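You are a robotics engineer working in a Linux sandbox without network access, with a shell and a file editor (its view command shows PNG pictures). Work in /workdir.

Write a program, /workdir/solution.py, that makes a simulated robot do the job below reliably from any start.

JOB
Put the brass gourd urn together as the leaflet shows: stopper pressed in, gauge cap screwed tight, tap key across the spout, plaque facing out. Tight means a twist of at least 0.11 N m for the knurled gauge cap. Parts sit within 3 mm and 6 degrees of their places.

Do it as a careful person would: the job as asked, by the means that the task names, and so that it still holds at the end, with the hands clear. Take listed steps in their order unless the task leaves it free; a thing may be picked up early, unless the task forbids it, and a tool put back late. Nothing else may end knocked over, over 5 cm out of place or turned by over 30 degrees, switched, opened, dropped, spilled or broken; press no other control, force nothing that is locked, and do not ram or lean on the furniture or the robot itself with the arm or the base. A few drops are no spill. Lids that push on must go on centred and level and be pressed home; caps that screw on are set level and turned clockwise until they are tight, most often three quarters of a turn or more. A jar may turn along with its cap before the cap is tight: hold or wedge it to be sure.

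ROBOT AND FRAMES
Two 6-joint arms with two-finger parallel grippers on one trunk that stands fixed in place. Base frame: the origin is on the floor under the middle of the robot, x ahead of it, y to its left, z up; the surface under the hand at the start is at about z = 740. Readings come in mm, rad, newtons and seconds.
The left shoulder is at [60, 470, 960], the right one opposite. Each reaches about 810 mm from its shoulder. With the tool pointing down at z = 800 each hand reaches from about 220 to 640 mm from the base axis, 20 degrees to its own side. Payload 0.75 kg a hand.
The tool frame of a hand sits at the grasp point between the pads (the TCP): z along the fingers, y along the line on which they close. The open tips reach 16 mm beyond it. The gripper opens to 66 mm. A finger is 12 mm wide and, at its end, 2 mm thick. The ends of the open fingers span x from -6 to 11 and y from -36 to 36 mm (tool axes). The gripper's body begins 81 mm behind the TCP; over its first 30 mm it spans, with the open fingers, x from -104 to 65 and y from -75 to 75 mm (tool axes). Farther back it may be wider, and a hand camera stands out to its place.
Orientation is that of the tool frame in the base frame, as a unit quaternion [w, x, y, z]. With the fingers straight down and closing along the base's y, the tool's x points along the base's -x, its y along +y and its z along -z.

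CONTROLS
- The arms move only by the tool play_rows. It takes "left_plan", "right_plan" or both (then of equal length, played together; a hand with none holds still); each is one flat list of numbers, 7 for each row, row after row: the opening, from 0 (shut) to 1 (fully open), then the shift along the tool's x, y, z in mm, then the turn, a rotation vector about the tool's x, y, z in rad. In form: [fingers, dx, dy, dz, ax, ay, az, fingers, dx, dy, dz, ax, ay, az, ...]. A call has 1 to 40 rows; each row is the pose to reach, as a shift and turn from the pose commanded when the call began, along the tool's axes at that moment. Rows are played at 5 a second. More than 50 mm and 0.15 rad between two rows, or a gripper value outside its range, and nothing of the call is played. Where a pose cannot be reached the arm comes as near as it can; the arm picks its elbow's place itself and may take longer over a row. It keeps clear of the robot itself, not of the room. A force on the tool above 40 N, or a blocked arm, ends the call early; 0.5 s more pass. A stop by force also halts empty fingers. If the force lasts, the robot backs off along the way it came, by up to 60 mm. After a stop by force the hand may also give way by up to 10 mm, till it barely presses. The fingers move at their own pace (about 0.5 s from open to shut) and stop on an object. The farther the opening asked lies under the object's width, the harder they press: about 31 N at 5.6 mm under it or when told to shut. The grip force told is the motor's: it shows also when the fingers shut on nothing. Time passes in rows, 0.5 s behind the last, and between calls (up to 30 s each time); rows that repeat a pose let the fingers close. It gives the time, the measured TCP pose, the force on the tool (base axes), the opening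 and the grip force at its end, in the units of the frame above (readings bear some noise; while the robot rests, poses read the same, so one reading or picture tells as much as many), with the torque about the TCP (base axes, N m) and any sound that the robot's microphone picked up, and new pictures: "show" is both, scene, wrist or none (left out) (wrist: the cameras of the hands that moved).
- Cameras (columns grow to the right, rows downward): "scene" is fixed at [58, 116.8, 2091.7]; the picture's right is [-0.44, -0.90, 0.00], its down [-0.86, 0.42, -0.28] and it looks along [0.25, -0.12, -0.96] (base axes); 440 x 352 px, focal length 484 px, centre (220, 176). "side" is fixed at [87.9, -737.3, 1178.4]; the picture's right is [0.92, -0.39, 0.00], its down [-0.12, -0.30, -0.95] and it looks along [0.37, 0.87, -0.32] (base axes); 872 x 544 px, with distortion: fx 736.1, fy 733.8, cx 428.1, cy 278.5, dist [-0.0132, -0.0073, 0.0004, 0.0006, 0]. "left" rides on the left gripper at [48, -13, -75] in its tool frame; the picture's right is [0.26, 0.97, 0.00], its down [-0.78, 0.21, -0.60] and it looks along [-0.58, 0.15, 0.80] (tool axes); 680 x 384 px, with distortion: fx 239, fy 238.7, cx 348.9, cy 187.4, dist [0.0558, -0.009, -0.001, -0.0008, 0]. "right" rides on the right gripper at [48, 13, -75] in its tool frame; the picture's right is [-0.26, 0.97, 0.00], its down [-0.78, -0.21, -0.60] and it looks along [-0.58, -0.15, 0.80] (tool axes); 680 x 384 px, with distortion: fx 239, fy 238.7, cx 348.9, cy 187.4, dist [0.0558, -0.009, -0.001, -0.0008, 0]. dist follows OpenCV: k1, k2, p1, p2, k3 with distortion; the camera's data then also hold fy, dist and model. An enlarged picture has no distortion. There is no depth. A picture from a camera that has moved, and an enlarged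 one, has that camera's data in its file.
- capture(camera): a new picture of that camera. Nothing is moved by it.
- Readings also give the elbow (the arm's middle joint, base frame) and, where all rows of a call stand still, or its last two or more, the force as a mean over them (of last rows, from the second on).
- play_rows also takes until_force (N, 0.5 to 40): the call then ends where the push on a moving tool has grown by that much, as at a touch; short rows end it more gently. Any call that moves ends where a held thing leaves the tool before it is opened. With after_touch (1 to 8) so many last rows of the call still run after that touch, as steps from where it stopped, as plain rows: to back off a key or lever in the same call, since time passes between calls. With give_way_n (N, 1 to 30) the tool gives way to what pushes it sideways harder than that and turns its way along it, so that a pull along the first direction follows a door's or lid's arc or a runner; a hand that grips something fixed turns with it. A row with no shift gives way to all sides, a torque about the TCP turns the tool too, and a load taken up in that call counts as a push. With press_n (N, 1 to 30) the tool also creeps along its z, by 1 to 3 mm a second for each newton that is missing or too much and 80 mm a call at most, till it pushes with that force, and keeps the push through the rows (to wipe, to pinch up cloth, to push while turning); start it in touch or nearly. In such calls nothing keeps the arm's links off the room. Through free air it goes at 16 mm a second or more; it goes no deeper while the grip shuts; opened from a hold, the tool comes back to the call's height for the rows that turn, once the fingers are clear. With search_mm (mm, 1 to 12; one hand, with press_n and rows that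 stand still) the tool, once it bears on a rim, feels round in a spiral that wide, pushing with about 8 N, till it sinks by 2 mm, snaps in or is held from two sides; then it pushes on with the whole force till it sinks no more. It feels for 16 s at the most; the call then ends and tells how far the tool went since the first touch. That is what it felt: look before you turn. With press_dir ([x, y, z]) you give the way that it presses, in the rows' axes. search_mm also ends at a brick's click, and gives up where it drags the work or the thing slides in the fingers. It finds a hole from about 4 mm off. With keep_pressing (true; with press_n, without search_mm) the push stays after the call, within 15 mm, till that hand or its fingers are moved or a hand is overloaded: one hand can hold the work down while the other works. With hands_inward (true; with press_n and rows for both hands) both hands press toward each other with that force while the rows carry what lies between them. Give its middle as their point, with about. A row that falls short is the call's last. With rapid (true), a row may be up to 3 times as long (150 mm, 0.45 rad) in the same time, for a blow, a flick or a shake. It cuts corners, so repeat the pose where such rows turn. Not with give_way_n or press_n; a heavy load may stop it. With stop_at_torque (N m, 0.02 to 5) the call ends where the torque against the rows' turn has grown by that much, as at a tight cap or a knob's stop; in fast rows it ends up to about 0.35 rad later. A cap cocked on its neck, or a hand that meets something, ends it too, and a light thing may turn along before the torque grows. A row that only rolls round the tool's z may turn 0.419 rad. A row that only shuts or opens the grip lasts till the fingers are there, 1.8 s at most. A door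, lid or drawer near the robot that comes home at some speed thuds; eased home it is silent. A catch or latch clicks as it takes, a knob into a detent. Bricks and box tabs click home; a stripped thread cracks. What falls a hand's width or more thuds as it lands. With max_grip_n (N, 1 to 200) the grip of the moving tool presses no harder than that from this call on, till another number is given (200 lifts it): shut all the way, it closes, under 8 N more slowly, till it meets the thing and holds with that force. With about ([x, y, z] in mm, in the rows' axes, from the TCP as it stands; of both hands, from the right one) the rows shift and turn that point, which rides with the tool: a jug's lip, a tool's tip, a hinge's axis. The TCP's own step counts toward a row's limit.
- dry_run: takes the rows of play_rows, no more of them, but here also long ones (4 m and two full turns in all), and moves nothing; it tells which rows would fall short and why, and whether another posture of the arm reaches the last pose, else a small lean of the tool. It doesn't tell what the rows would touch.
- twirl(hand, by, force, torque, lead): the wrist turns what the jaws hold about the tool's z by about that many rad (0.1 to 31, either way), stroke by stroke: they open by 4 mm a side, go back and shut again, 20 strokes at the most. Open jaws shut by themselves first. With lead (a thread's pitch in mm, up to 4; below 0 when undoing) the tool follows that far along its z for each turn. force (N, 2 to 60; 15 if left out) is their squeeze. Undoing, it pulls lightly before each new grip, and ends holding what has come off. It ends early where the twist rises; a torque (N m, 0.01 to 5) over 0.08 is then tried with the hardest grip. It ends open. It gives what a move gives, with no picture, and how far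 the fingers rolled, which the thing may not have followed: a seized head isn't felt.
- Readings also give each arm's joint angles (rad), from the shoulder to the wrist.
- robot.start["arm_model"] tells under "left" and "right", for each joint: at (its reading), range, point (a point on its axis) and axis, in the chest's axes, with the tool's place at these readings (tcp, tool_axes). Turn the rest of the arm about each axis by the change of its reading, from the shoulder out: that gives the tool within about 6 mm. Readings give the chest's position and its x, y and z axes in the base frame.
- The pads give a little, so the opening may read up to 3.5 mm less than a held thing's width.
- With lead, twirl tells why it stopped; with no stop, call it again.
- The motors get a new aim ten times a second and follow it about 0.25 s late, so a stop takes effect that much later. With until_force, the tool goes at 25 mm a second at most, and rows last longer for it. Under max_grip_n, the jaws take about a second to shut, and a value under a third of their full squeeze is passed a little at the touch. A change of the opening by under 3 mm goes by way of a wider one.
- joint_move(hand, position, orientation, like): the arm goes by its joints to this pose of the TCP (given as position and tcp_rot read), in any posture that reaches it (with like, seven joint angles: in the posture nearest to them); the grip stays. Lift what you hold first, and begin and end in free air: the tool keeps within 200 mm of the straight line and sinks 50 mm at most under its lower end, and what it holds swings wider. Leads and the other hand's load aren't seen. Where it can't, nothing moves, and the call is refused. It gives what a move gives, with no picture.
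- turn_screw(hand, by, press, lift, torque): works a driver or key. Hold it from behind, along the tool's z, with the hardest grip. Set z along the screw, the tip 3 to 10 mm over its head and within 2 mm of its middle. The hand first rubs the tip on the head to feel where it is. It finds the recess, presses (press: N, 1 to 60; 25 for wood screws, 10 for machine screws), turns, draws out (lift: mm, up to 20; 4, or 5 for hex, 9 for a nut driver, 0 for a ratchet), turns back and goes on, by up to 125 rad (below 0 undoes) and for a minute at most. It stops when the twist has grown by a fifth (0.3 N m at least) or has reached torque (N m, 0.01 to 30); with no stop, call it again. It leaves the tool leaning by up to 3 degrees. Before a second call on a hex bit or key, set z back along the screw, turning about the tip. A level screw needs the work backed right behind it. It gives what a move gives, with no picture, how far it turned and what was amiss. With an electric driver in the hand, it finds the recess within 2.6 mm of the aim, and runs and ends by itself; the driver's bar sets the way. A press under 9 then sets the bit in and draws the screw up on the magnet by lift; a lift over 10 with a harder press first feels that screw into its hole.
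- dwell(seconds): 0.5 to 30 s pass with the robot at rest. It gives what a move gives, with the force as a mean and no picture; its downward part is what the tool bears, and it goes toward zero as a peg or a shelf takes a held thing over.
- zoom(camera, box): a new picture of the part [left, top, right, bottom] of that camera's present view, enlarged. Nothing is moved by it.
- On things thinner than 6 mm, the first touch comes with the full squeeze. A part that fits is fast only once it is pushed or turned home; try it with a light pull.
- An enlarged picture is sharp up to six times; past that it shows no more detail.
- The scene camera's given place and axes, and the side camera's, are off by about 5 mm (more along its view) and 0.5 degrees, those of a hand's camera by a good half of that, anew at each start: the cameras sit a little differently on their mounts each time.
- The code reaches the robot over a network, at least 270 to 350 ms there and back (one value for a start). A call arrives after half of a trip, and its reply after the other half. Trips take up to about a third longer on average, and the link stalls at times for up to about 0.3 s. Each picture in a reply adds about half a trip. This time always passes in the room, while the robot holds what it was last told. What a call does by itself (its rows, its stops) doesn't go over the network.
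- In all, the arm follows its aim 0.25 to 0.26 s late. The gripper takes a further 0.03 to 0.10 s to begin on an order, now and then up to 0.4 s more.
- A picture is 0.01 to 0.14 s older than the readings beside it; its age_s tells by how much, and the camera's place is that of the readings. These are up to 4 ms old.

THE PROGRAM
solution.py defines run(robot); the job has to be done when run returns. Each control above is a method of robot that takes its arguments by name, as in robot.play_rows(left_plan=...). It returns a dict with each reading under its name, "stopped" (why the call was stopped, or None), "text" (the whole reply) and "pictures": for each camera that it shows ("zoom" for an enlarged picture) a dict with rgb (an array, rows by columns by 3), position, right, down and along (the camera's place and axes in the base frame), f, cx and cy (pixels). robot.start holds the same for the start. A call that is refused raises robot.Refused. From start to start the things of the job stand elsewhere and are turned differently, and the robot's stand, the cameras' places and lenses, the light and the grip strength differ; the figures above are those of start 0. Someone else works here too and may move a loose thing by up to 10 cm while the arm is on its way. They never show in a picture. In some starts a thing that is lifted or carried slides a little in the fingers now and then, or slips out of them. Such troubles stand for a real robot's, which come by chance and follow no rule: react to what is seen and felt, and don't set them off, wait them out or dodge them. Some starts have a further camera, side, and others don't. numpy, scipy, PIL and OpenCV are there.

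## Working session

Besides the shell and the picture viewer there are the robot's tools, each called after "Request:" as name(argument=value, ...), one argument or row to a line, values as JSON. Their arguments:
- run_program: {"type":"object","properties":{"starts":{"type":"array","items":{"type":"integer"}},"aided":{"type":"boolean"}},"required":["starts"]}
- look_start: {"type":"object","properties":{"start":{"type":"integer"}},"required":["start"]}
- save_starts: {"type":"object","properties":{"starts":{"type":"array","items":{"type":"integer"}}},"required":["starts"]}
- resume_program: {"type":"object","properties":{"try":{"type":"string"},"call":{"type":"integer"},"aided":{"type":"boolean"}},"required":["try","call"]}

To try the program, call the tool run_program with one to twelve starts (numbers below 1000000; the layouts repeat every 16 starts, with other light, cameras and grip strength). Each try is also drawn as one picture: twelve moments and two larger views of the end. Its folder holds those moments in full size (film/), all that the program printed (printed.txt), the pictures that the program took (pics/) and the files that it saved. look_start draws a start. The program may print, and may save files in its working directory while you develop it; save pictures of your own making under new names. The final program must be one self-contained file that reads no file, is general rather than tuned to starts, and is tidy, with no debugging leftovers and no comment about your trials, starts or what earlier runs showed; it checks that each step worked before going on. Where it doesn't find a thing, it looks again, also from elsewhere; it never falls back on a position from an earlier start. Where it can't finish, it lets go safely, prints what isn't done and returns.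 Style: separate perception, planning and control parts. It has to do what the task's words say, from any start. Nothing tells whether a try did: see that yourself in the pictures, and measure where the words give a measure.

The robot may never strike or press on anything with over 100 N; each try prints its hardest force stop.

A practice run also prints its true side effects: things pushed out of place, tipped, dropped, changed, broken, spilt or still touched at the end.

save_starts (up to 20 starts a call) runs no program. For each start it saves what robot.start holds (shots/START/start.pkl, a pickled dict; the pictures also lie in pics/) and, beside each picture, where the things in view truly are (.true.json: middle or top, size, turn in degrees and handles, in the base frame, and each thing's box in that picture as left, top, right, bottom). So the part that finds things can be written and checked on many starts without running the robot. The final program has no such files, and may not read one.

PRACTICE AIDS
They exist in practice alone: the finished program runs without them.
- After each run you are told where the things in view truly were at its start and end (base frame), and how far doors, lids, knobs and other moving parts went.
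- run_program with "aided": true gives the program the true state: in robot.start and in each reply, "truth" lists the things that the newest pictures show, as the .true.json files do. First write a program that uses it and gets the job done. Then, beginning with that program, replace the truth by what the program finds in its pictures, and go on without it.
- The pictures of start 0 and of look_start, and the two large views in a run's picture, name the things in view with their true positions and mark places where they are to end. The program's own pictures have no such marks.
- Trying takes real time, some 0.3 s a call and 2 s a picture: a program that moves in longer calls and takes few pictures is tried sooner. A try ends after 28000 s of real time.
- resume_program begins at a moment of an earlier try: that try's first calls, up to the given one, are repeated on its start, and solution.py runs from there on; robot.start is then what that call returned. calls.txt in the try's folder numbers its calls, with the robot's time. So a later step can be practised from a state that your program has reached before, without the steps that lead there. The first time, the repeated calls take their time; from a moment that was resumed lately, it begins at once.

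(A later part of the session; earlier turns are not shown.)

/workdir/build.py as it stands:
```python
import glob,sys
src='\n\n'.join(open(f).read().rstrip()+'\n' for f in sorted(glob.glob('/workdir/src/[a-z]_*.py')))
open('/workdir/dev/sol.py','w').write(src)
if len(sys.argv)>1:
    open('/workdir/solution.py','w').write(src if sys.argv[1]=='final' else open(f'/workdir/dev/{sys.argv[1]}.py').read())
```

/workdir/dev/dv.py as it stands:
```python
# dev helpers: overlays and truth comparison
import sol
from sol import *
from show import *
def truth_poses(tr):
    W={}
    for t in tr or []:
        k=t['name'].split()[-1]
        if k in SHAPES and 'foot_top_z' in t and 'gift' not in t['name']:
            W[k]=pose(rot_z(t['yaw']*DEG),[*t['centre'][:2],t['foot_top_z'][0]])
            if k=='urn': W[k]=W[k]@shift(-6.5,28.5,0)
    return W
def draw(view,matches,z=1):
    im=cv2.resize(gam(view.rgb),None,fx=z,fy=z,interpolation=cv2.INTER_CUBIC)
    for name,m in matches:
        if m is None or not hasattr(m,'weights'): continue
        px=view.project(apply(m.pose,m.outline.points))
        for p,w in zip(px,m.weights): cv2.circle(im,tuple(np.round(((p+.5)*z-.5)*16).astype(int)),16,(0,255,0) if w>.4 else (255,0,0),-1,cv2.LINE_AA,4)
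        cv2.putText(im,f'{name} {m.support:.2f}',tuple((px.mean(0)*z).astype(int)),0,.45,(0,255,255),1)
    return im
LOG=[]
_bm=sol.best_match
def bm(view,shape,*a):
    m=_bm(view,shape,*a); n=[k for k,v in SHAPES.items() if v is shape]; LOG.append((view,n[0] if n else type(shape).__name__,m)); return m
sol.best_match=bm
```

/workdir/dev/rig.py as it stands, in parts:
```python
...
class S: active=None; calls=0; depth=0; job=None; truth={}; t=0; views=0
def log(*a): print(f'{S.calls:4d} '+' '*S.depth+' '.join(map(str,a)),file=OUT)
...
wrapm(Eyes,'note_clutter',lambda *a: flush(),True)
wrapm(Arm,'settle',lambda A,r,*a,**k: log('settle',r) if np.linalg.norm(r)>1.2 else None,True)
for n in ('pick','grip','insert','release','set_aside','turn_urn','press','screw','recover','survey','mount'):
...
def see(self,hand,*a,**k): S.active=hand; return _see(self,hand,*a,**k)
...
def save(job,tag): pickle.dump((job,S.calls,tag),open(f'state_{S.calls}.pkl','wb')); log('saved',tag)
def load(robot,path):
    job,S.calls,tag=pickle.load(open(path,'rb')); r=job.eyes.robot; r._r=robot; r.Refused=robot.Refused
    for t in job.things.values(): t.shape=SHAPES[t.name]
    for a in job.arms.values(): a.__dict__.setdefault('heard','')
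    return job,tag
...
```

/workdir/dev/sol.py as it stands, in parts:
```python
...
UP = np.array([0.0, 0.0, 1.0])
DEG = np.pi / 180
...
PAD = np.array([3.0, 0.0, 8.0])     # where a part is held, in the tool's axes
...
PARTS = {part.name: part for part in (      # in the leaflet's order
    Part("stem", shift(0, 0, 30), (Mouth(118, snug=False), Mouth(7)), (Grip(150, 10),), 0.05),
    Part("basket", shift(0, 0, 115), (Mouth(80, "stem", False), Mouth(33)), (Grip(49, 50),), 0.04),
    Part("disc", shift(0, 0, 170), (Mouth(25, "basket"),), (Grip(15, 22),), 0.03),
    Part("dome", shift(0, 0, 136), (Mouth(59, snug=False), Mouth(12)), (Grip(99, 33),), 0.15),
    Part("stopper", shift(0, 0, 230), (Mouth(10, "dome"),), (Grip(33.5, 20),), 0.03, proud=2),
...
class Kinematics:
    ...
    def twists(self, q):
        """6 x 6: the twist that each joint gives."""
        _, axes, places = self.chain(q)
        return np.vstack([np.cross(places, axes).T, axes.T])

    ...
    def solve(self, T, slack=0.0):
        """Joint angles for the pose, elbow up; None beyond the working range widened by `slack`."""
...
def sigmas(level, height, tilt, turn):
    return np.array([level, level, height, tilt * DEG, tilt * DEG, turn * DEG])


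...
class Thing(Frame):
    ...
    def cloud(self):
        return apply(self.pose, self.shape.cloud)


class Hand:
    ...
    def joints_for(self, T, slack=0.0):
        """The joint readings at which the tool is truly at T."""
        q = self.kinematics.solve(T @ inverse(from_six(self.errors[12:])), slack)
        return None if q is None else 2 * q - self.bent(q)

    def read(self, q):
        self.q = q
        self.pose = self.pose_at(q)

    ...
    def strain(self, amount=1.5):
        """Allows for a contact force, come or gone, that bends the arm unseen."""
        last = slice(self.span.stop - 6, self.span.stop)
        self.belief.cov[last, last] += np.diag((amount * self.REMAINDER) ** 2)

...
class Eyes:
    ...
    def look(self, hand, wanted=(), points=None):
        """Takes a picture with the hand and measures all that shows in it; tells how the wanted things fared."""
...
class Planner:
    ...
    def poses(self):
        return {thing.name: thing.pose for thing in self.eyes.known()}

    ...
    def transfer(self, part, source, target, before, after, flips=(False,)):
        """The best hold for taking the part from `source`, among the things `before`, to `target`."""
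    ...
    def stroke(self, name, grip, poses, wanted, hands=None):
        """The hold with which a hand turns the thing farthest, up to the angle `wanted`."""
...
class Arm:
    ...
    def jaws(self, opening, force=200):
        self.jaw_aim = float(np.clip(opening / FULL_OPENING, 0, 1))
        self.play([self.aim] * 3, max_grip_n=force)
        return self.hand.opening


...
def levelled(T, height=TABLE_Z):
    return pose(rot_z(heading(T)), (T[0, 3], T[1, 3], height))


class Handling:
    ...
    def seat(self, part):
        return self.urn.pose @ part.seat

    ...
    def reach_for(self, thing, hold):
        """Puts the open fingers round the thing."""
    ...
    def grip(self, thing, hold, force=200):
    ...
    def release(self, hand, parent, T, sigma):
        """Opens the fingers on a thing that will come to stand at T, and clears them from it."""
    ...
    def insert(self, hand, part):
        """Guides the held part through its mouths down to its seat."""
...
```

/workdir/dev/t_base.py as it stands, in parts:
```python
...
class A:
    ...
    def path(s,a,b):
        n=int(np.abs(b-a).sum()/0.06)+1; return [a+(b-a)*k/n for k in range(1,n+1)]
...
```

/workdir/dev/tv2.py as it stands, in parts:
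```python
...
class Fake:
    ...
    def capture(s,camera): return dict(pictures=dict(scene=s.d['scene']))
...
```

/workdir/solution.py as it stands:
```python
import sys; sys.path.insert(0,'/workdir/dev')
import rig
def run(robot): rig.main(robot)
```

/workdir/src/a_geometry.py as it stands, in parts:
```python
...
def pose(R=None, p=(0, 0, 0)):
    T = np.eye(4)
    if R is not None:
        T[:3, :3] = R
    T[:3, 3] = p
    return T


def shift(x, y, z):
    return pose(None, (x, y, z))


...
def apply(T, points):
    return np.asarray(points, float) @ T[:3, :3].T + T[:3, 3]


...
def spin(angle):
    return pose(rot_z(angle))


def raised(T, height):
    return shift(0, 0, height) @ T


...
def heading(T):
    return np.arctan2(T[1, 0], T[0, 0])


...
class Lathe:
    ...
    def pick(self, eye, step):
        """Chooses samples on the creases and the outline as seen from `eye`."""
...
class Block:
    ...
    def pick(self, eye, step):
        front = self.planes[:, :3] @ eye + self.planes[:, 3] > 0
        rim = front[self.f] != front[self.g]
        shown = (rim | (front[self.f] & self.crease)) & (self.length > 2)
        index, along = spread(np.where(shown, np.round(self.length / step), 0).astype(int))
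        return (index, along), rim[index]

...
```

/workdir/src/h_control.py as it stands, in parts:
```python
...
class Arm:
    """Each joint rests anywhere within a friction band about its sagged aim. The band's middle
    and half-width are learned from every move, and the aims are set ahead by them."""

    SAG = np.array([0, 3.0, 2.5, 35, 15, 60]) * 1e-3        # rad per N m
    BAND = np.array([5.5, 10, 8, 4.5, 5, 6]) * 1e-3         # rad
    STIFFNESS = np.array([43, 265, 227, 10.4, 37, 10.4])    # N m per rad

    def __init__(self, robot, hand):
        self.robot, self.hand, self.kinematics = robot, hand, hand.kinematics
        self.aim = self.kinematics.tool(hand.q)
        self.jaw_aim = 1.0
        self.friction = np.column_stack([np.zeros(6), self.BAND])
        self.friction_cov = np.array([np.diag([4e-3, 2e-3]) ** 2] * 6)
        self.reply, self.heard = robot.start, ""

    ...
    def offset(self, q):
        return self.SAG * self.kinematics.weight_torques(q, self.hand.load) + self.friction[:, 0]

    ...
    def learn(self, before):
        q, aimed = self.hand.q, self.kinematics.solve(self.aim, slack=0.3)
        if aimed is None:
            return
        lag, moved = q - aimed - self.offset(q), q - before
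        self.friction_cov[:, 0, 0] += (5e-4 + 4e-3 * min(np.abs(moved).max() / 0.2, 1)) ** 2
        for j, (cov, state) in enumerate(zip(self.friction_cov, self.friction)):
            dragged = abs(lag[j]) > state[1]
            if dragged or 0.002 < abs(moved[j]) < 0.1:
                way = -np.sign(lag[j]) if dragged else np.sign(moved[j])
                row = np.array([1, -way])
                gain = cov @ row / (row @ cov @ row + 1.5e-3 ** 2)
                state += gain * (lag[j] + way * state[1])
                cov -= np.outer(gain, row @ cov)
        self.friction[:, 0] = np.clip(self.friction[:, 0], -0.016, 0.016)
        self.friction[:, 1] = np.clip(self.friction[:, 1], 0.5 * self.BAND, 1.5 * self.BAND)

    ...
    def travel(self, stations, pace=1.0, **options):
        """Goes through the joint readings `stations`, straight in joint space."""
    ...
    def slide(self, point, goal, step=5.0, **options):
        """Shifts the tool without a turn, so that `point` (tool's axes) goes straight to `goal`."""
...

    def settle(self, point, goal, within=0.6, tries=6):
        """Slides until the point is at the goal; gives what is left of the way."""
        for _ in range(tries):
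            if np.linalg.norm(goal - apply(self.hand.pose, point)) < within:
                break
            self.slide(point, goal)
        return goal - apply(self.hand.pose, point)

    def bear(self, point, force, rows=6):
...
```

```bash
cd /workdir && python - <<'E'
import re
p='src/h_control.py'; s=open(p).read()
s=s.replace("""    BAND = np.array([5.5, 10, 8, 4.5, 5, 6]) * 1e-3         # rad
""","""    BAND = np.array([4.8, 12, 9, 2.5, 3, 4.7]) * 1e-3       # rad
    SCATTER = np.array([1.2, 1.8, 4, 1.8, 3, 2]) * 1e-3     # rad, of the place where a joint comes to rest
""")
s=s.replace("np.array([np.diag([4e-3, 2e-3]) ** 2] * 6)","np.array([np.diag([4e-3, band / 4]) ** 2 for band in self.BAND])")
s=s.replace("(5e-4 + 4e-3 * min(np.abs(moved).max() / 0.2, 1)) ** 2","(3e-4 + 1.5e-3 * min(np.abs(moved).max() / 0.2, 1)) ** 2")
s=s.replace("(row @ cov @ row + 1.5e-3 ** 2)","(row @ cov @ row + self.SCATTER[j] ** 2)")
s=s.replace('''    def settle(self, point, goal, within=0.6, tries=6):
        """Slides until the point is at the goal; gives what is left of the way."""
        for _ in range(tries):
            if np.linalg.norm(goal - apply(self.hand.pose, point)) < within:
                break
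            self.slide(point, goal)
        return goal - apply(self.hand.pose, point)
''','''    def settle(self, point, goal, within=0.7, tries=7):
        """Slides until the point is at the goal, less exactly in height; gives what is left of the way."""
        miss = goal - apply(self.hand.pose, point)
        for attempt in range(tries):
            slack = 1 + 0.1 * attempt
            if np.linalg.norm(miss[:2]) < within * slack and abs(miss[2]) < 1.5 * slack:
                break
            self.slide(point, goal - 0.4 * np.clip(miss[2], -2.5, 2.5) * UP)
            miss = goal - apply(self.hand.pose, point)
        return miss
''')
open(p,'w').write(s)
p='dev/rig.py'; s=open(p).read()
s=s.replace("if np.linalg.norm(r)>1.2 else None","if np.linalg.norm(r[:2])>1.2 or abs(r[2])>2.4 else None")
open(p,'w').write(s)
E
cat > dev/t_screw.py <<'E'
import sys; sys.path.insert(0,'/workdir/dev')
import rig
from rig import *
def tr(*n): return ' '.join(f"{k} {S.truth[k]['centre']} {S.truth[k].get('yaw')}/{S.truth[k].get('tilt')}" for k in n if k in S.truth)
def lag(arm):
    q=arm.hand.q; return (arm.kinematics.solve(arm.aim,slack=.3)+arm.offset(q)-q)*1e3
def run(robot):
    job,_=load(robot,'/workdir/runs/027_start5/state_439.pkl')
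    for a in job.arms.values(): a.friction[:,1]=a.BAND
    part=PARTS['cap']; poses=job.planner.poses(); cap=job.things['cap']
    hold=job.planner.transfer(part,poses[part.name],job.seat(part),poses,poses)
    job.pick(part,hold); hand=hold.hand; job.insert(hand,part); arm=job.arms[hand]
    job.release(hand,job.urn,levelled(cap.pose,cap.pose[2,3]),sigmas(.8,.8,1,0))
    log(tr('cap','urn','tube'))
    for n in range(7):
        save(job,-1)
        hold=job.planner.stroke('cap',part.grips[0],job.planner.poses(),-120*DEG); hand=hold.hand; arm=job.arms[hand]
        job.reach_for(cap,hold); job.grip(cap,hold,14 if n<5 else 200); axis=job.seat(part)[:3,3]
        log('lag',lag(arm),'band',arm.friction[:,1]*1e3,arm.reply[hand.name+'_gripper_force'])
        k=int(round(abs(hold.turn)/DEG/20)); start=hand.pose
        for i in range(1,k+1):
            st=[hand.joints_for(shift(*axis)@raised(spin(hold.turn*(i-1+j/4)/k),-1.5-.3*i)@shift(*-axis)@start,slack=.15) for j in (1,2,3,4)]
            arm.travel(st,pace=.6,touching=True); hand.strain(.5); r=arm.reply
            job.eyes.look(hand,[cap,job.urn],cap.cloud())
            log('   lag',lag(arm),'M',np.array(r[hand.name+'_moment'])*100,'F',r[hand.name+'_ft_force'],tr('cap','urn'))
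        job.release(hand,job.urn,raised(job.seat(part),cap.pose[2,3]-job.seat(part)[2,3]),sigmas(.5,.8,1,0))
E
python build.py t_screw
```

```text
(no output)
```

Request:
resume_program(
  try="027_start5",
  call=439,
  aided=true,
)

```text
start 5: the program ran to its end; ended at 1003 s after 206 calls; force stops 0; side effects: none; picture: runs/030_start5/film.png
truly, at the start (base frame, mm): brass gourd urn middle [500.0, -28.0, 814.0], turned -84.0 degrees; riser stem middle [624.0, 221.0, 822.0], turned 118.0 degrees; herb basket middle [462.0, 140.0, 767.0], turned 146.0 degrees; spreader disc middle [345.0, 182.0, 748.0], turned -67.0 degrees; brass dome middle [581.0, -217.0, 792.0], turned 178.0 degrees; tap key middle [334.0, -125.0, 767.0], turned -90.0 degrees; sight tube middle [334.0, -225.0, 789.0], turned 90.0 degrees; red tea plaque middle [334.0, 60.0, 766.0], turned -90.0 degrees; brass stopper middle [464.0, -235.0, 759.0], turned 148.0 degrees; knurled gauge cap middle [333.0, -15.0, 758.0], turned 30.0 degrees; yellow packet middle [374.0, 305.0, 749.0], turned -86.0 degrees; green packet middle [459.0, 305.0, 749.0], turned -90.0 degrees; blue packet middle [544.0, 305.0, 749.0], turned -94.0 degrees; red gift box right front ear middle [389.0, 404.0, 741.0], turned to -0.0 degrees (shut 90.0, open 0.0); red gift box right side middle [484.0, 404.0, 741.0], turned to 0.0 degrees (shut 90.0, open 0.0); orange tin middle [629.0, 310.0, 749.0], turned -90.0 degrees
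truly, at the end (base frame, mm): brass gourd urn middle [498.0, -30.0, 814.0], turned -87.0 degrees; brass dome middle [526.0, -22.0, 928.0], turned 134.0 degrees; tap key middle [428.0, -27.0, 807.0], turned -87.0 degrees; sight tube middle [531.0, -117.0, 835.0], turned -161.0 degrees; red tea plaque middle [334.0, 60.0, 766.0], turned -90.0 degrees; brass stopper middle [526.0, -22.0, 990.0], turned 121.0 degrees; knurled gauge cap middle [531.0, -118.0, 870.0], turned 57.0 degrees; red gift box right front ear middle [389.0, 404.0, 741.0], turned to -0.0 degrees (shut 90.0, open 0.0); red gift box inner wall middle [335.0, 530.0, 741.0], turned to -0.0 degrees (shut 90.0, open 0.0); red gift box wall top middle [363.0, 530.0, 741.0], turned to -0.0 degrees (shut 90.0, open 0.0); yellow packet middle [374.0, 305.0, 749.0], turned -86.0 degrees; red gift box front wall middle [391.0, 530.0, 741.0], turned to -0.0 degrees (shut 90.0, open 0.0); gourd urn leaflet middle [827.0, 26.0, 873.0], turned -83.0 degrees; red gift box right side middle [484.0, 404.0, 741.0], turned to 0.0 degrees (shut 90.0, open 0.0); green packet middle [459.0, 305.0, 749.0], turned -90.0 degrees; red gift box middle [484.0, 530.0, 741.0], turned -90.0 degrees
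truly, parts that move: red gift box right front ear turns from 90 (shut) to 0 (open) degrees: -0 at the start, -0 to -0 on the way, -0 at the end; red gift box right side turns from 90 (shut) to 0 (open) degrees: 0 at the start, 0 to 0 on the way, 0 at the end; red gift box inner wall turns from 90 (shut) to 0 (open) degrees: -0 at the start, -0 to -0 on the way, -0 at the end; red gift box wall top turns from 90 (shut) to 0 (open) degrees: -0 at the start, -0 to -0 on the way, -0 at the end; red gift box front wall turns from 90 (shut) to 0 (open) degrees: -0 at the start, -0 to -0 on the way, -0 at the end; red gift box left front ear turns from 90 (shut) to 0 (open) degrees: -0 at the start, -0 to -0 on the way, -0 at the end
```

```bash
cd /workdir && sed -E 's/ +/ /g; s/\[ /[/g; s/ \]/]/g' runs/030_start5/log.txt | grep -v -E "look|OTHER" | cut -c1-200 | awk '$1>470'; sed -E 's/ +/ /g; s/\[ /[/g; s/ \]/]/g' runs/030_start5/log.txt | grep -o -E "^ ?[0-9]+|seat\[[^]]*\]" | paste -s | sed -E 's/\t/ /g; s/( +[0-9]+)+ ([0-9]+ seat)/ \2/g; s/ seat//g' | cut -c1-2500
```

```text
 482 lowered -0.1
 484 lowered -0.0
 484 release right urn 
 487 cap [535.0, -115.0, 873.0] 58.0/0 urn [499.0, -28.0, 814.0] -85.0/0 tube [535.0, -115.0, 835.0] -159.0/0
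 487 saved -1
 496 grip cap right q1.98 tilt38 turn-100 
 497 lag [-5.5 1.2 5.1 1.3 -3.1 -3.7] band [5.1 12.5 9. 2.6 3. 4.8] 12.2
 499 lag [7.6 -12.6 11.6 -3.1 -5.1 3.7] M [-13. 10. 18.] F [7.6, 1.6, 1.5] cap [535.0, -115.0, 873.0] 38.0/0 urn [499.0, -28.0, 814.0] -85.0/0
 501 lag [6.7 -12. 17.8 8.3 -13.1 -7.2] M [-8. 9. 11.] F [3.7, -0.5, 1.9] cap [535.0, -115.0, 873.0] 18.0/0 urn [499.0, -28.0, 814.0] -85.0/0
 503 lag [5.6 -10.1 12.3 6.6 -5.2 -1.5] M [-8. -3. 3.] F [2.3, 0.4, 0.4] cap [535.0, -115.0, 873.0] 3.0/0 urn [499.0, -28.0, 814.0] -85.0/0
 505 lag [6.9 -3.2 -2.4 -0.6 2.1 8.3] M [4. -8. 0.] F [0.6, -1.0, -0.9] cap [535.0, -116.0, 873.0] -7.0/0 urn [499.0, -28.0, 814.0] -85.0/0
 507 lag [7.2 10.4 -0.7 1.6 -6.2 8.4] M [12. -1. 10.] F [-8.1, -8.0, 4.0] cap [535.0, -116.0, 873.0] -26.0/0 urn [499.0, -28.0, 814.0] -85.0/0
 507 release right urn 
 510 saved -1
 520 grip cap right q2.05 tilt38 turn-100 
 521 lag [-4.7 -0.1 -6.5 -6.2 6.2 0.8] band [5. 12.6 9. 2.7 3. 4.8] 11.8
 523 lag [5.5 -7.8 4.3 -0. 4.4 3.8] M [-7. 3. 15.] F [9.9, 2.6, -0.3] cap [535.0, -116.0, 873.0] -49.0/0 urn [499.0, -28.0, 814.0] -85.0/0
 525 lag [4.2 -7.6 6. 0.1 6. -1.4] M [12. 11. 10.] F [7.4, 3.0, 0.0] cap [535.0, -116.0, 873.0] -70.0/0 urn [499.0, -28.0, 814.0] -85.0/0
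 527 lag [7.2 -9.2 8.4 -6.1 -2.3 12.6] M [-5. 10. 12.] F [5.7, 2.7, -0.2] cap [535.0, -116.0, 873.0] -91.0/0 urn [499.0, -28.0, 814.0] -85.0/0
 529 lag [7.1 1.2 -7.7 -4.6 -2.5 11.5] M [12. -13. 4.] F [-3.8, -2.0, 0.3] cap [534.0, -116.0, 873.0] -112.0/0 urn [499.0, -28.0, 814.0] -86.0/0
 531 lag [7.4 15. -7.6 -2.5 -0.3 13.4] M [10. 1. 0.] F [-5.8, -6.0, 2.5] cap [534.0, -116.0, 873.0] -132.0/0 urn [499.0, -28.0, 814.0] -86.0/0
 531 release right urn 
 534 saved -1
 542 grip cap right q2.05 tilt38 turn-100 
 543 lag [-3.5 4.6 6.1 -2.7 -0.4 0.5] band [5.1 12.6 9. 2.8 3. 4.8] 12.1
 545 lag [8.8 -10.6 7. -8.3 -0.9 9.9] M [-15. 12. 13.] F [6.9, 2.2, 1.1] cap [534.0, -116.0, 872.0] -153.0/0 urn [499.0, -28.0, 814.0] -86.0/0
 547 lag [6.8 -10.9 11. -4.5 -2.9 7.5] M [3. 20. 13.] F [6.2, 2.1, 0.3] cap [534.0, -116.0, 872.0] -173.0/0 urn [499.0, -28.0, 814.0] -86.0/0
 549 lag [5. -9.9 9.4 -1.9 4. 5.5] M [9. 19. 8.] F [6.8, 3.7, 0.8] cap [534.0, -116.0, 872.0] 160.0/0 urn [499.0, -28.0, 814.0] -86.0/0
 551 lag [6.3 1.2 -9.5 9.9 4.9 -2.2] M [21. -6. 9.] F [-0.7, -2.9, 0.4] cap [534.0, -116.0, 872.0] 140.0/0 urn [499.0, -28.0, 814.0] -86.0/0
 553 lag [10.3 15.9 -11.6 0.2 10.9 9.9] M [17. -4. 9.] F [-3.5, -5.2, 1.5] cap [534.0, -116.0, 872.0] 120.0/0 urn [499.0, -28.0, 814.0] -86.0/0
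 553 release right urn 
 556 saved -1
 565 grip cap right q2.01 tilt38 turn-100 
 566 lag [-4.2 5.3 2.7 -3.3 -10.2 4.6] band [5.1 12.4 9. 2.8 3. 4.9] 12.2
 568 lag [5.4 -9.3 5.6 -5.1 5.3 5.3] M [-5. 1. 12.] F [9.8, 4.4, 0.0] cap [534.0, -116.0, 872.0] 92.0/0 urn [499.0, -29.0, 814.0] -86.0/0
 570 lag [3.1 -7.5 4.6 -7.6 9.8 8.8] M [3. -3. 10.] F [8.3, 3.6, 0.0] cap [534.0, -116.0, 872.0] 72.0/0 urn [499.0, -29.0, 814.0] -86.0/0
 572 lag [3. -7.6 6.6 9.2 7. -3.4] M [0. 0. 9.] F [9.1, 5.0, 0.3] cap [534.0, -116.0, 872.0] 52.0/0 urn [499.0, -29.0, 814.0] -86.0/0
 574 lag [7.8 0.6 -10.8 -4.4 11.8 16.4] M [12. -12. 6.] F [2.9, 0.9, -0.6] cap [533.0, -117.0, 872.0] 32.0/0 urn [499.0, -29.0, 814.0] -86.0/0
 576 lag [9.3 17.6 -16.2 6.4 14.7 6.3] M [7. 2. 8.] F [-1.9, -3.9, 1.7] cap [533.0, -117.0, 872.0] 12.0/0 urn [499.0, -29.0, 814.0] -86.0/0
 576 release right urn 
 579 saved -1
 587 grip cap right q1.99 tilt38 turn-100 
 588 lag [-4.7 12.8 -7.6 -2.8 -4.7 4.9] band [5.1 12.6 9. 2.8 3. 4.9] 12.0
 590 lag [7.7 -14.2 14.9 -1.5 -6.5 7.9] M [0. -2. 13.] F [8.2, 2.4, 0.0] cap [533.0, -117.0, 872.0] -12.0/0 urn [499.0, -29.0, 814.0] -86.0/0
 592 lag [4.9 -12.5 15.6 7.6 -4.1 -4.1] M [10. 12. 12.] F [6.8, 3.8, -0.2] cap [533.0, -117.0, 871.0] -33.0/0 urn [499.0, -29.0, 814.0] -86.0/0
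 594 lag [4.6 -7.3 6. 13.3 5.4 -9.3] M [13. 14. 6.] F [3.2, 2.0, 0.6] cap [533.0, -117.0, 871.0] -55.0/0 urn [499.0, -29.0, 814.0] -86.0/0
 596 lag [7.2 3.5 -14.3 1.2 4.4 11.8] M [13. 0. 6.] F [-2.3, -2.0, 0.6] cap [532.0, -117.0, 871.0] -75.0/0 urn [498.0, -29.0, 814.0] -87.0/0
 598 lag [4.9 16.5 -10.8 3.7 -10.1 6.] M [3. 11. 3.] F [-9.2, -8.1, 5.5] cap [532.0, -117.0, 871.0] -95.0/0 urn [498.0, -29.0, 814.0] -87.0/0
 598 release right urn 
 601 saved -1
 607 settle [-0.4 -1.2 -0.5]
 610 grip cap right q2.03 tilt38 turn-100 
 611 lag [-4.9 11.2 -8.4 -2.3 -2.4 5.2] band [5.1 12.6 9.1 2.9 3. 4.9] 25.6
 613 lag [6.8 -10. 6.3 -4.3 3.9 5.9] M [-13. 12. 14.] F [8.0, 3.3, 0.3] cap [532.0, -117.0, 871.0] -117.0/0 urn [498.0, -29.0, 814.0] -87.0/0
 615 lag [3.2 -9.5 10.8 7. 0.5 -11.9] M [12. 14. 9.] F [7.3, 2.9, -0.1] cap [532.0, -117.0, 871.0] -137.0/0 urn [498.0, -29.0, 814.0] -87.0/0
 617 lag [3.5 -7.2 6.4 16. 0.7 -16.5] M [14. 15. 6.] F [5.0, 1.8, 0.7] cap [532.0, -117.0, 871.0] -158.0/0 urn [498.0, -29.0, 814.0] -87.0/0
 619 lag [6.8 1.6 -12.3 -2.6 9.4 6.4] M [9. -2. 0.] F [1.6, -0.1, 0.1] cap [531.0, -118.0, 871.0] -178.0/0 urn [498.0, -29.0, 814.0] -87.0/0
 621 lag [8.8 15.9 -8.5 -9.1 4.4 20.1] M [15. -6. 9.] F [-7.1, -7.0, 3.7] cap [531.0, -118.0, 871.0] 160.0/0 urn [498.0, -29.0, 814.0] -87.0/0
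 621 release right urn 
 624 saved -1
 631 grip cap right q2.05 tilt38 turn-100 
 632 lag [-5.6 8.1 8.3 1.6 -2.5 -4.1] band [5.2 12.7 9.1 2.9 3. 4.9] 24.4
 634 lag [6.8 -16.1 19.5 2.9 -9.9 -1.6] M [-11. 8. 15.] F [7.6, 2.3, 0.8] cap [532.0, -118.0, 871.0] 139.0/0 urn [498.0, -29.0, 814.0] -87.0/0
 636 lag [4.4 -10. 10. 5.1 1.4 -6.8] M [16. 14. 9.] F [7.2, 2.8, 0.1] cap [532.0, -118.0, 871.0] 118.0/0 urn [498.0, -29.0, 814.0] -87.0/0
 638 lag [6.1 -6.9 6. 0.2 -1.3 0.7] M [15. 29. 7.] F [5.2, 2.3, 1.6] cap [532.0, -118.0, 870.0] 98.0/0 urn [498.0, -29.0, 814.0] -87.0/0
 640 lag [6.3 2.8 -12.9 -0.5 3.6 9.6] M [28. -2. 6.] F [-3.6, -3.8, -0.1] cap [531.0, -118.0, 870.0] 78.0/0 urn [498.0, -30.0, 814.0] -87.0/0
 642 lag [8.8 18.4 -15. -2. 9.1 13.1] M [10. 10. 10.] F [-6.3, -6.6, 2.7] cap [531.0, -118.0, 870.0] 58.0/0 urn [498.0, -30.0, 814.0] -87.0/0
 642 release right urn 
 439  442  447  448  448  450  453  456  456  458[-2.5 6.3 52.]  461[-0.4 0.7 31.3]  464[-0.7 1.4 32.7]  466[-2.1 1.7 26.1]  466  468[-1.4 1.7 20.7]  470[-1.2 1.4 13.3]  470  471[-1.1 1.4 12.7]  479[0.6 -0.5 10.7]  482[-0.4 1.1 4.2]  482  484[-0.4 1. 4.3]  484  484  487[-0. 0.7 3.7]  487  487  489[0.3 -0.1 4.1]  492[0.2 -0.1 4.1]  494[0.2 -0. 4.3]  496  497  499[0.1 0. 4.5]  499  501[0.7 -0.3 5.]  501  503[-0.4 0.5 4.3]  503  505[0.3 -0.5 4.3]  505  507[0.2 -0.4 4.2]  507  507  510[0.1 0.2 4.]  510  512[0. 0.1 4.]  516[0.1 -0. 4.]  518[0. 0. 4.1]  520  521  523[1.3 -0.2 4.7]  523  525[0.6 -0.3 4.6]  525  527[0.1 -0.2 4.2]  527  529[0. -0.3 4.]  529  531[-0. -0.1 4.]  531  531  534[-0. -0. 3.9]  534  536[0. -0. 3.8]  539[0.1 -0.1 3.7]  541[0. -0.1 3.8]  542  543  545[0.2 -0. 3.9]  545  547[0.7 -0.3 4.3]  547  549[-0.5 0.7 3.4]  549  551[0.1 0.1 3.4]  551  553[0.1 -0. 3.4]  553  553  556[0.2 0.2 3.2]  556  558[0.4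 -0.4 3.3]  562[0.3 -0.4 3.3]  564[0.2 -0.3 3.3]  565  566  568[1.5 -0.2 3.8]  568  570[0.2 -0.1 -5.4]  570  572[-0. 0. 2.9]  572  574[-0. 0.1 2.7]  574  576[0.1 -0.6 3.]  576  576  579[0.1 0.2 2.6]  579  581[0.4 -0.5 2.7]  583[0.3 -0.5 2.8]  585[0.2 -0.3 2.8]  587  588  590[0.7 0. 3.2]  590  592[1.1 -0.3 3.6]  592  594[0.4 -0.1 2.8]  594  596[0.1 -0.1 2.6]  596  598[0.2 0. 2.5]  598  598  601[0.1 0.2 2.3]  601  603[0.3 0.1 2.2]  607[0.2 -0.1 2.3]  607  609[0.1 -0. 2.4]  610  611  613[-1.1 0.3 2.2]  613  615[1.2 -0.6 2.9]  615  617[0.1 0. 2.2]  617  619[-0.1 0.2 2.]  619  621[-0. 0.3 2.1]  621  621  624[0.1 0.2 1.8]  624  626[0.2 0.1 1.7]  628[0.2 -0. 1.9]  630[0.1 0. 1.9]  631  632  634[-0. 0.1 2.]  634  636[0.9 -0.4 2.2]  636  638[-0.1 0.1 1.7]  638  640[0. 0.2 1.6]  640  642[0. 0.3 1.6]  642  642  645[-0. -0.1 1.7]
```

```bash
cd /workdir && cat > dev/t_screw.py <<'E'
import sys; sys.path.insert(0,'/workdir/dev')
import rig
from rig import *
def tr(*n): return ' '.join(f"{k} {S.truth[k]['centre']} {S.truth[k].get('yaw')}" for k in n if k in S.truth)
def torque(arm):
    q=arm.hand.q; lag=arm.kinematics.solve(arm.aim,slack=.3)+arm.offset(q)-q
    tw=arm.kinematics.twists(q); w=np.linalg.solve(tw.T,1000*arm.STIFFNESS*lag); p=arm.hand.pose[:3,3]
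    return f"lag{lag*1e3} Mz {(w[3:]-np.cross(p,w[:3]))[2]/10:.0f}"
def run(robot):
    job,_=load(robot,'/workdir/runs/030_start5/state_624.pkl')
    part=PARTS['cap']; cap=job.things['cap']
    for n in range(8):
        save(job,-1)
        hold=job.planner.stroke('cap',part.grips[0],job.planner.poses(),-120*DEG); hand=hold.hand; arm=job.arms[hand]
        job.reach_for(cap,hold); job.grip(cap,hold,14 if n<7 else 200); axis=job.seat(part)[:3,3]
        k=int(round(abs(hold.turn)/DEG/20)); start=hand.pose
        for i in range(1,k+1):
            st=[hand.joints_for(shift(*axis)@raised(spin(hold.turn*(i-1+j/4)/k),-.5-.1*i)@shift(*-axis)@start,slack=.15) for j in (1,2,3,4)]
            arm.travel(st,pace=.6,touching=True); hand.strain(.5); r=arm.reply
            job.eyes.robot.capture(camera=hand.name)
            log(torque(arm),'M',np.array(r[hand.name+'_moment'])*100,tr('cap','urn'))
        job.release(hand,job.urn,raised(job.seat(part),cap.pose[2,3]-job.seat(part)[2,3]),sigmas(.5,.8,1,0))
E
python build.py t_screw
```

```text
(no output)
```

Request:
resume_program(
  try="030_start5",
  call=624,
  aided=true,
)

```text
start 5: the program ran to its end; ended at 1303 s after 192 calls; force stops 0; side effects: none; picture: runs/031_start5/film.png
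truly, at the start (base frame, mm): brass gourd urn middle [500.0, -28.0, 814.0], turned -84.0 degrees; riser stem middle [624.0, 221.0, 822.0], turned 118.0 degrees; herb basket middle [462.0, 140.0, 767.0], turned 146.0 degrees; spreader disc middle [345.0, 182.0, 748.0], turned -67.0 degrees; brass dome middle [581.0, -217.0, 792.0], turned 178.0 degrees; tap key middle [334.0, -125.0, 767.0], turned -90.0 degrees; sight tube middle [334.0, -225.0, 789.0], turned 90.0 degrees; red tea plaque middle [334.0, 60.0, 766.0], turned -90.0 degrees; brass stopper middle [464.0, -235.0, 759.0], turned 148.0 degrees; knurled gauge cap middle [333.0, -15.0, 758.0], turned 30.0 degrees; yellow packet middle [374.0, 305.0, 749.0], turned -86.0 degrees; green packet middle [459.0, 305.0, 749.0], turned -90.0 degrees; blue packet middle [544.0, 305.0, 749.0], turned -94.0 degrees; red gift box right front ear middle [389.0, 404.0, 741.0], turned to -0.0 degrees (shut 90.0, open 0.0); red gift box right side middle [484.0, 404.0, 741.0], turned to 0.0 degrees (shut 90.0, open 0.0); orange tin middle [629.0, 310.0, 749.0], turned -90.0 degrees
truly, at the end (base frame, mm): brass gourd urn middle [492.0, -40.0, 814.0], turned -104.0 degrees; brass dome middle [521.0, -41.0, 928.0], turned 116.0 degrees; tap key middle [426.0, -17.0, 807.0], turned -104.0 degrees; sight tube middle [498.0, -133.0, 835.0], turned -178.0 degrees; red tea plaque middle [334.0, 60.0, 766.0], turned -90.0 degrees; brass stopper middle [521.0, -41.0, 990.0], turned 104.0 degrees; knurled gauge cap middle [497.0, -134.0, 869.0], turned 41.0 degrees; red gift box right front ear middle [389.0, 404.0, 741.0], turned to -0.0 degrees (shut 90.0, open 0.0); red gift box inner wall middle [335.0, 530.0, 741.0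], turned to -0.0 degrees (shut 90.0, open 0.0); red gift box wall top middle [363.0, 530.0, 741.0], turned to -0.0 degrees (shut 90.0, open 0.0); yellow packet middle [374.0, 305.0, 749.0], turned -86.0 degrees; red gift box front wall middle [391.0, 530.0, 741.0], turned to -0.0 degrees (shut 90.0, open 0.0); gourd urn leaflet middle [827.0, 26.0, 873.0], turned -83.0 degrees; red gift box right side middle [484.0, 404.0, 741.0], turned to 0.0 degrees (shut 90.0, open 0.0); green packet middle [459.0, 305.0, 749.0], turned -90.0 degrees; red gift box middle [484.0, 530.0, 741.0], turned -90.0 degrees
truly, parts that move: red gift box right front ear turns from 90 (shut) to 0 (open) degrees: -0 at the start, -0 to -0 on the way, -0 at the end; red gift box right side turns from 90 (shut) to 0 (open) degrees: 0 at the start, 0 to 0 on the way, 0 at the end; red gift box inner wall turns from 90 (shut) to 0 (open) degrees: -0 at the start, -0 to -0 on the way, -0 at the end; red gift box wall top turns from 90 (shut) to 0 (open) degrees: -0 at the start, -0 to -0 on the way, -0 at the end; red gift box front wall turns from 90 (shut) to 0 (open) degrees: -0 at the start, -0 to -0 on the way, -0 at the end; red gift box left front ear turns from 90 (shut) to 0 (open) degrees: -0 at the start, -0 to -0 on the way, -0 at the end
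```

```bash
cd /workdir && sed -E 's/ +/ /g; s/\[ /[/g; s/ \]/]/g; s/\.0\b//g' runs/031_start5/log.txt | grep -v -E "look|OTHER|release|saved" | cut -c1-200 ; sed -E 's/ +/ /g; s/\[ /[/g; s/ \]/]/g' runs/031_start5/log.txt | grep -o -E "^ ?[0-9]+|seat\[[^]]*\]" | paste -s | sed -E 's/\t/ /g; s/( +[0-9]+)+ ([0-9]+ seat)/ \2/g; s/ seat//g' | cut -c1-1500
```

```text
 630 settle [-0.8 -1.2 0.1]
 634 grip cap right q2.05 tilt38 turn-100 
 637 lag[6.2 -11.4 6.6 -3.5 -0.4 5.4] Mz -255 M [6. -7. 8.] cap [532, -117, 871] 175 urn [498, -29, 814] -86
 639 lag[3.1 -10.1 8. 5.1 2.5 -7.4] Mz -148 M [11. 13. 13.] cap [532, -117, 871] 155 urn [498, -29, 814] -86
 641 lag[2.9 -10.5 7.2 11.3 4.2 -12.2] Mz -18 M [8. 15. 8.] cap [532, -117, 871] 135 urn [498, -29, 814] -86
 643 lag[5.6 4.2 -18.7 -1.4 8.2 4.9] Mz -61 M [13. 2. 3.] cap [531, -118, 871] 116 urn [498, -29, 814] -87
 645 lag[5.4 19.7 -20.3 -0.3 9.5 5.6] Mz -291 M [11. 4. 8.] cap [531, -118, 870] 96 urn [498, -29, 814] -87
 655 grip cap right q2.01 tilt38 turn-100 
 658 lag[6.9 -10.7 5.1 -3.5 -0.2 8.4] Mz -224 M [-8. 4. 13.] cap [531, -118, 870] 76 urn [498, -29, 814] -87
 660 lag[5. -14. 15.7 9.9 -8.3 -9.6] Mz -303 M [1. 8. 9.] cap [531, -118, 870] 57 urn [498, -29, 814] -87
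 662 lag[5.9 -10.8 7.9 2.2 -0.4 6.7] Mz -96 M [-6. 15. 14.] cap [531, -118, 870] 38 urn [498, -29, 814] -87
 664 lag[6.6 0.8 -8.7 -1.9 -5.4 10.7] Mz -49 M [16. -4. 4.] cap [531, -118, 870] 22 urn [498, -29, 814] -87
 666 lag[7.7 14.9 -10.1 -2.4 -0.6 10.3] Mz -173 M [12. 3. 5.] cap [531, -118, 870] 10 urn [498, -29, 814] -87
 678 grip cap right q1.98 tilt38 turn-100 
 681 lag[6.8 -10.6 6.5 -1.4 -0.1 2.6] Mz -249 M [-13. 1. 18.] cap [531, -118, 870] -18 urn [498, -30, 814] -87
 683 lag[6.5 -9.7 5.3 -5.5 3. 8.] Mz -139 M [-5. 1. 13.] cap [531, -118, 870] -37 urn [498, -30, 814] -87
 685 lag[5.2 -9.1 2.9 4.2 7.9 5.9] Mz -42 M [-2. 10. 11.] cap [531, -118, 870] -57 urn [498, -30, 814] -87
 687 lag[6.9 0.2 -13.5 6. 13. 4.9] Mz -32 M [12. -12. 7.] cap [531, -118, 870] -77 urn [498, -30, 814] -87
 689 lag[6.9 17.2 -17.9 4.3 5.5 16.7] Mz -255 M [-7. -2. 13.] cap [531, -118, 870] -96 urn [498, -30, 814] -87
 699 grip cap right q1.96 tilt38 turn-100 
 702 lag[5.9 -11. 5.8 -3.5 2. 2.8] Mz -236 M [6. 5. 14.] cap [531, -118, 870] -123 urn [498, -30, 814] -87
 704 lag[6.1 -10.6 5.1 -12. 4.8 16.1] Mz -149 M [-4. 0. 13.] cap [531, -118, 869] -143 urn [498, -30, 814] -87
 706 lag[6.9 -10.6 5.7 -11.3 4.6 17.7] Mz -118 M [0. -1. 10.] cap [531, -118, 869] -163 urn [498, -30, 814] -87
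 708 lag[7.4 -1.5 -7.4 1.2 7. 7.2] Mz -37 M [9. -12. 2.] cap [530, -118, 869] 177 urn [498, -30, 814] -87
 710 lag[8. 15. -9.4 -7.7 -2.7 22.8] Mz -181 M [8. -2. 10.] cap [530, -118, 869] 157 urn [498, -30, 814] -87
 721 grip cap right q1.94 tilt38 turn-100 
 724 lag[8.3 -11. 6.3 -6.9 -0.9 11.6] Mz -258 M [-9. 1. 13.] cap [531, -118, 869] 135 urn [498, -30, 814] -87
 726 lag[8.4 -14. 14.6 -4.9 -8.8 8.6] Mz -326 M [-3. 3. 12.] cap [531, -118, 869] 115 urn [498, -30, 814] -87
 728 lag[5.8 -10.3 8.7 8.9 0.7 -2.3] Mz -71 M [4. 11. 11.] cap [531, -118, 869] 95 urn [498, -30, 814] -87
 730 lag[7.5 -1.7 -5.2 2.8 -0.3 10.2] Mz -38 M [1. -9. 8.] cap [530, -119, 869] 75 urn [498, -30, 814] -87
 732 lag[7. 10.3 -6.2 10.2 -2.3 4.4] Mz -97 M [3. 2. 10.] cap [531, -119, 869] 67 urn [498, -30, 814] -87
 744 grip cap right q1.98 tilt38 turn-100 
 747 lag[3. -11.7 7.6 -1. 4.1 11.7] Mz -274 M [-1. -1. 29.] cap [531, -119, 869] 60 urn [498, -30, 814] -87
 749 lag[-0.8 -18.1 19.2 -5.5 6. 8.4] Mz -360 M [5. 0. 14.] cap [530, -119, 869] 57 urn [498, -31, 814] -88
 751 lag[0.8 -15.6 12.4 -8.2 11.7 12.2] Mz -136 M [3. -3. 13.] cap [525, -122, 869] 55 urn [497, -32, 814] -90
 753 lag[8.6 -5.9 -0.3 0. 11.5 16.1] Mz -64 M [12. -8. 6.] cap [522, -124, 869] 53 urn [496, -33, 814] -92
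 755 lag[18.2 9.3 -2.7 8.7 10.6 12.2] Mz -124 M [-3. -8. 19.] cap [521, -124, 869] 53 urn [496, -33, 814] -92
 774 grip cap right q2.13 tilt38 turn-100 
 777 lag[2.8 -10.4 8. -1.2 2.7 13.1] Mz -228 M [-7. -12. 31.] cap [522, -124, 869] 53 urn [496, -33, 814] -92
 779 lag[-2.6 -15.4 16.5 0.8 8.1 7.2] Mz -233 M [13. -2. 11.] cap [520, -125, 869] 52 urn [496, -34, 814] -93
 781 lag[-1.3 -13.7 12.8 6.8 10.1 0.1] Mz -44 M [7. -19. -7.] cap [516, -127, 869] 50 urn [496, -35, 814] -95
 783 lag[7.5 13.3 -8.1 0.6 9.5 15.4] Mz -106 M [4. -1. 6.] cap [514, -128, 869] 49 urn [495, -36, 814] -96
 785 lag[14.4 11.1 -3.7 4.5 2.7 18.] Mz -137 M [12. -2. 12.] cap [514, -128, 869] 49 urn [495, -36, 814] -96
 799 grip cap right q2.38 tilt38 turn-120 
 802 lag[2.2 -10. 6.8 -2. 5.8 11.9] Mz -224 M [-9. 10. 25.] cap [514, -128, 869] 49 urn [495, -36, 814] -96
 804 lag[-2.7 -8.3 6.1 -1.8 8.2 16.5] Mz -125 M [3. 16. 47.] cap [511, -129, 869] 48 urn [495, -36, 814] -98
 806 lag[-2.9 -10. 7.1 -8.4 11.3 17.2] Mz -95 M [11. 1. 19.] cap [507, -131, 869] 46 urn [494, -37, 814] -100
 808 lag[1.6 -10.5 7.9 -1.9 8.2 12.3] Mz -58 M [15. -1. 12.] cap [502, -133, 869] 43 urn [493, -39, 814] -102
 810 lag[9.1 17.4 -15.9 9.9 13.9 9.8] Mz -200 M [20. -6. 22.] cap [498, -134, 869] 41 urn [492, -40, 814] -104
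 812 lag[19.4 20. -19.1 10.2 8.9 15.8] Mz -410 M [2. -14. 22.] cap [497, -134, 869] 41 urn [492, -40, 814] -104
 624  626[0. 0.3 1.8]  630[0.1 0.2 2.]  630  632[0. 0.1 2.1]  634  637  639  641  643  645  645  648[0. -0.1 1.8]  648  650[0. -0.1 1.7]  652[0.1 -0.2 1.7]  654[0.1 -0.1 1.7]  655  658  660  662  664  666  666  669[0. 0.1 1.1]  669  671[0.2 -0.1 1.1]  674[0.2 -0.2 1.2]  676[0.1 -0.1 1.3]  678  681  683  685  687  689  689  692[-0.1 0.1 0.7]  692  694[0.1 -0.3 0.8]  696[0.1 -0.4 0.8]  698[0.1 -0.2 0.9]  699  702  704  706  708  710  710  713[0. 0.2 0.3]  713  715[0.2 -0.2 0.4]  718[0.2 -0.2 0.3]  720[0.1 -0.2 0.4]  721  724  726  728  730  732  732  735[-0. -0.4 0.1]  735  737[0.2 -0.3 -0.1]  740[0.1 -0.4 0.]  742[-0.1 -0.3 0.1]  744  747  749  751  753  755  755  758[3.4 -3.3 -2.3]  758  760[0. 0.4 0.]  766[-0.2 0.2 -0.3]  769[-0.3 0.1 -0.3]  771[-0.3 0. -0.]  774  777  779  781  783  785  785  788[2. -4.8 0.4]  788  790[1.1 0.2 0.]  794[1.1 0.6 0.3]  796[1.1 0.7 0.5]  799  802  804  806  808  810  812  812  815[-0. -0. 1.8]  816[-1.6 2. -1.]
```

```bash
cd /workdir && ls runs/031_start5/state* && cat > dev/t_screw.py <<'E'
import sys; sys.path.insert(0,'/workdir/dev')
import rig
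from rig import *
def run(robot):
    job,_=load(robot,'/workdir/runs/031_start5/state_713.pkl')
    part=PARTS['cap']; cap=job.things['cap']
    hold=job.planner.stroke('cap',part.grips[0],job.planner.poses(),-120*DEG); hand=hold.hand; arm=job.arms[hand]
    job.reach_for(cap,hold)
    for force in (0,10,10,10,16,22,200,0):
        if force: arm.jaws(0,force)
        axis=job.seat(part)[:3,3]; start=hand.pose; out=[]; gf=arm.reply[hand.name+'_gripper_force']; k=10; w=hand.opening
        for i in range(1,k+1):
            st=[hand.joints_for(shift(*axis)@spin(hold.turn*(i-1+j/2)/k)@shift(*-axis)@start,slack=.15) for j in (1,2)]
            arm.travel(st,pace=.6,touching=True); r=arm.reply
            out.append(np.dot(r[hand.name+'_moment'],hand.pose[:3,2])*100)
        arm.jaws(43); hand.strain(); job.see(hand,cap,job.urn)
        log('F',force,gf,w,np.round(out).astype(int),'cap',(S.truth['cap']['yaw']-S.truth['urn']['yaw'])%360,'urn',S.truth['urn']['yaw'])
        goal=cap.pose@spin(heading(job.urn.pose)-heading(cap.pose)); 
        axis=job.seat(part)[:3,3]; T0=pose(start[:3,:3]); T0[:3,3]=axis+28*UP-start[:3,:3]@PAD
        arm.travel([hand.joints_for(shift(*axis)@spin(hold.turn*j/10)@shift(*-axis)@T0,slack=.15) for j in range(9,-1,-1)])
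        job.see(hand,cap,job.urn); log('back',arm.settle(PAD,job.seat(part)[:3,3]+28*UP))
E
python build.py t_screw
```

```text
runs/031_start5/state_624.pkl
runs/031_start5/state_648.pkl
runs/031_start5/state_669.pkl
runs/031_start5/state_692.pkl
runs/031_start5/state_713.pkl
runs/031_start5/state_735.pkl
runs/031_start5/state_758.pkl
runs/031_start5/state_788.pkl
```

Request:
resume_program(
  try="031_start5",
  call=713,
  aided=true,
)

```text
start 5: the program ran to its end; ended at 1437 s after 153 calls; force stops 0; side effects: none; picture: runs/032_start5/film.png
truly, at the start (base frame, mm): brass gourd urn middle [500.0, -28.0, 814.0], turned -84.0 degrees; riser stem middle [624.0, 221.0, 822.0], turned 118.0 degrees; herb basket middle [462.0, 140.0, 767.0], turned 146.0 degrees; spreader disc middle [345.0, 182.0, 748.0], turned -67.0 degrees; brass dome middle [581.0, -217.0, 792.0], turned 178.0 degrees; tap key middle [334.0, -125.0, 767.0], turned -90.0 degrees; sight tube middle [334.0, -225.0, 789.0], turned 90.0 degrees; red tea plaque middle [334.0, 60.0, 766.0], turned -90.0 degrees; brass stopper middle [464.0, -235.0, 759.0], turned 148.0 degrees; knurled gauge cap middle [333.0, -15.0, 758.0], turned 30.0 degrees; yellow packet middle [374.0, 305.0, 749.0], turned -86.0 degrees; green packet middle [459.0, 305.0, 749.0], turned -90.0 degrees; blue packet middle [544.0, 305.0, 749.0], turned -94.0 degrees; red gift box right front ear middle [389.0, 404.0, 741.0], turned to -0.0 degrees (shut 90.0, open 0.0); red gift box right side middle [484.0, 404.0, 741.0], turned to 0.0 degrees (shut 90.0, open 0.0); orange tin middle [629.0, 310.0, 749.0], turned -90.0 degrees
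truly, at the end (base frame, mm): brass gourd urn middle [497.0, -35.0, 814.0], turned -91.0 degrees; brass dome middle [525.0, -30.0, 928.0], turned 129.0 degrees; tap key middle [427.0, -27.0, 807.0], turned -91.0 degrees; sight tube middle [523.0, -125.0, 835.0], turned -165.0 degrees; red tea plaque middle [334.0, 60.0, 766.0], turned -90.0 degrees; brass stopper middle [525.0, -30.0, 990.0], turned 117.0 degrees; knurled gauge cap middle [523.0, -126.0, 869.0], turned 54.0 degrees; red gift box right front ear middle [389.0, 404.0, 741.0], turned to -0.0 degrees (shut 90.0, open 0.0); red gift box inner wall middle [335.0, 530.0, 741.0], turned to -0.0 degrees (shut 90.0, open 0.0); red gift box wall top middle [363.0, 530.0, 741.0], turned to -0.0 degrees (shut 90.0, open 0.0); yellow packet middle [374.0, 305.0, 749.0], turned -86.0 degrees; red gift box front wall middle [391.0, 530.0, 741.0], turned to -0.0 degrees (shut 90.0, open 0.0); gourd urn leaflet middle [827.0, 26.0, 873.0], turned -83.0 degrees; red gift box right side middle [484.0, 404.0, 741.0], turned to 0.0 degrees (shut 90.0, open 0.0); green packet middle [459.0, 305.0, 749.0], turned -90.0 degrees; red gift box middle [484.0, 530.0, 741.0], turned -90.0 degrees
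truly, parts that move: red gift box right front ear turns from 90 (shut) to 0 (open) degrees: -0 at the start, -0 to -0 on the way, -0 at the end; red gift box right side turns from 90 (shut) to 0 (open) degrees: 0 at the start, 0 to 0 on the way, 0 at the end; red gift box inner wall turns from 90 (shut) to 0 (open) degrees: -0 at the start, -0 to -0 on the way, -0 at the end; red gift box wall top turns from 90 (shut) to 0 (open) degrees: -0 at the start, -0 to -0 on the way, -0 at the end; red gift box front wall turns from 90 (shut) to 0 (open) degrees: -0 at the start, -0 to -0 on the way, -0 at the end
```

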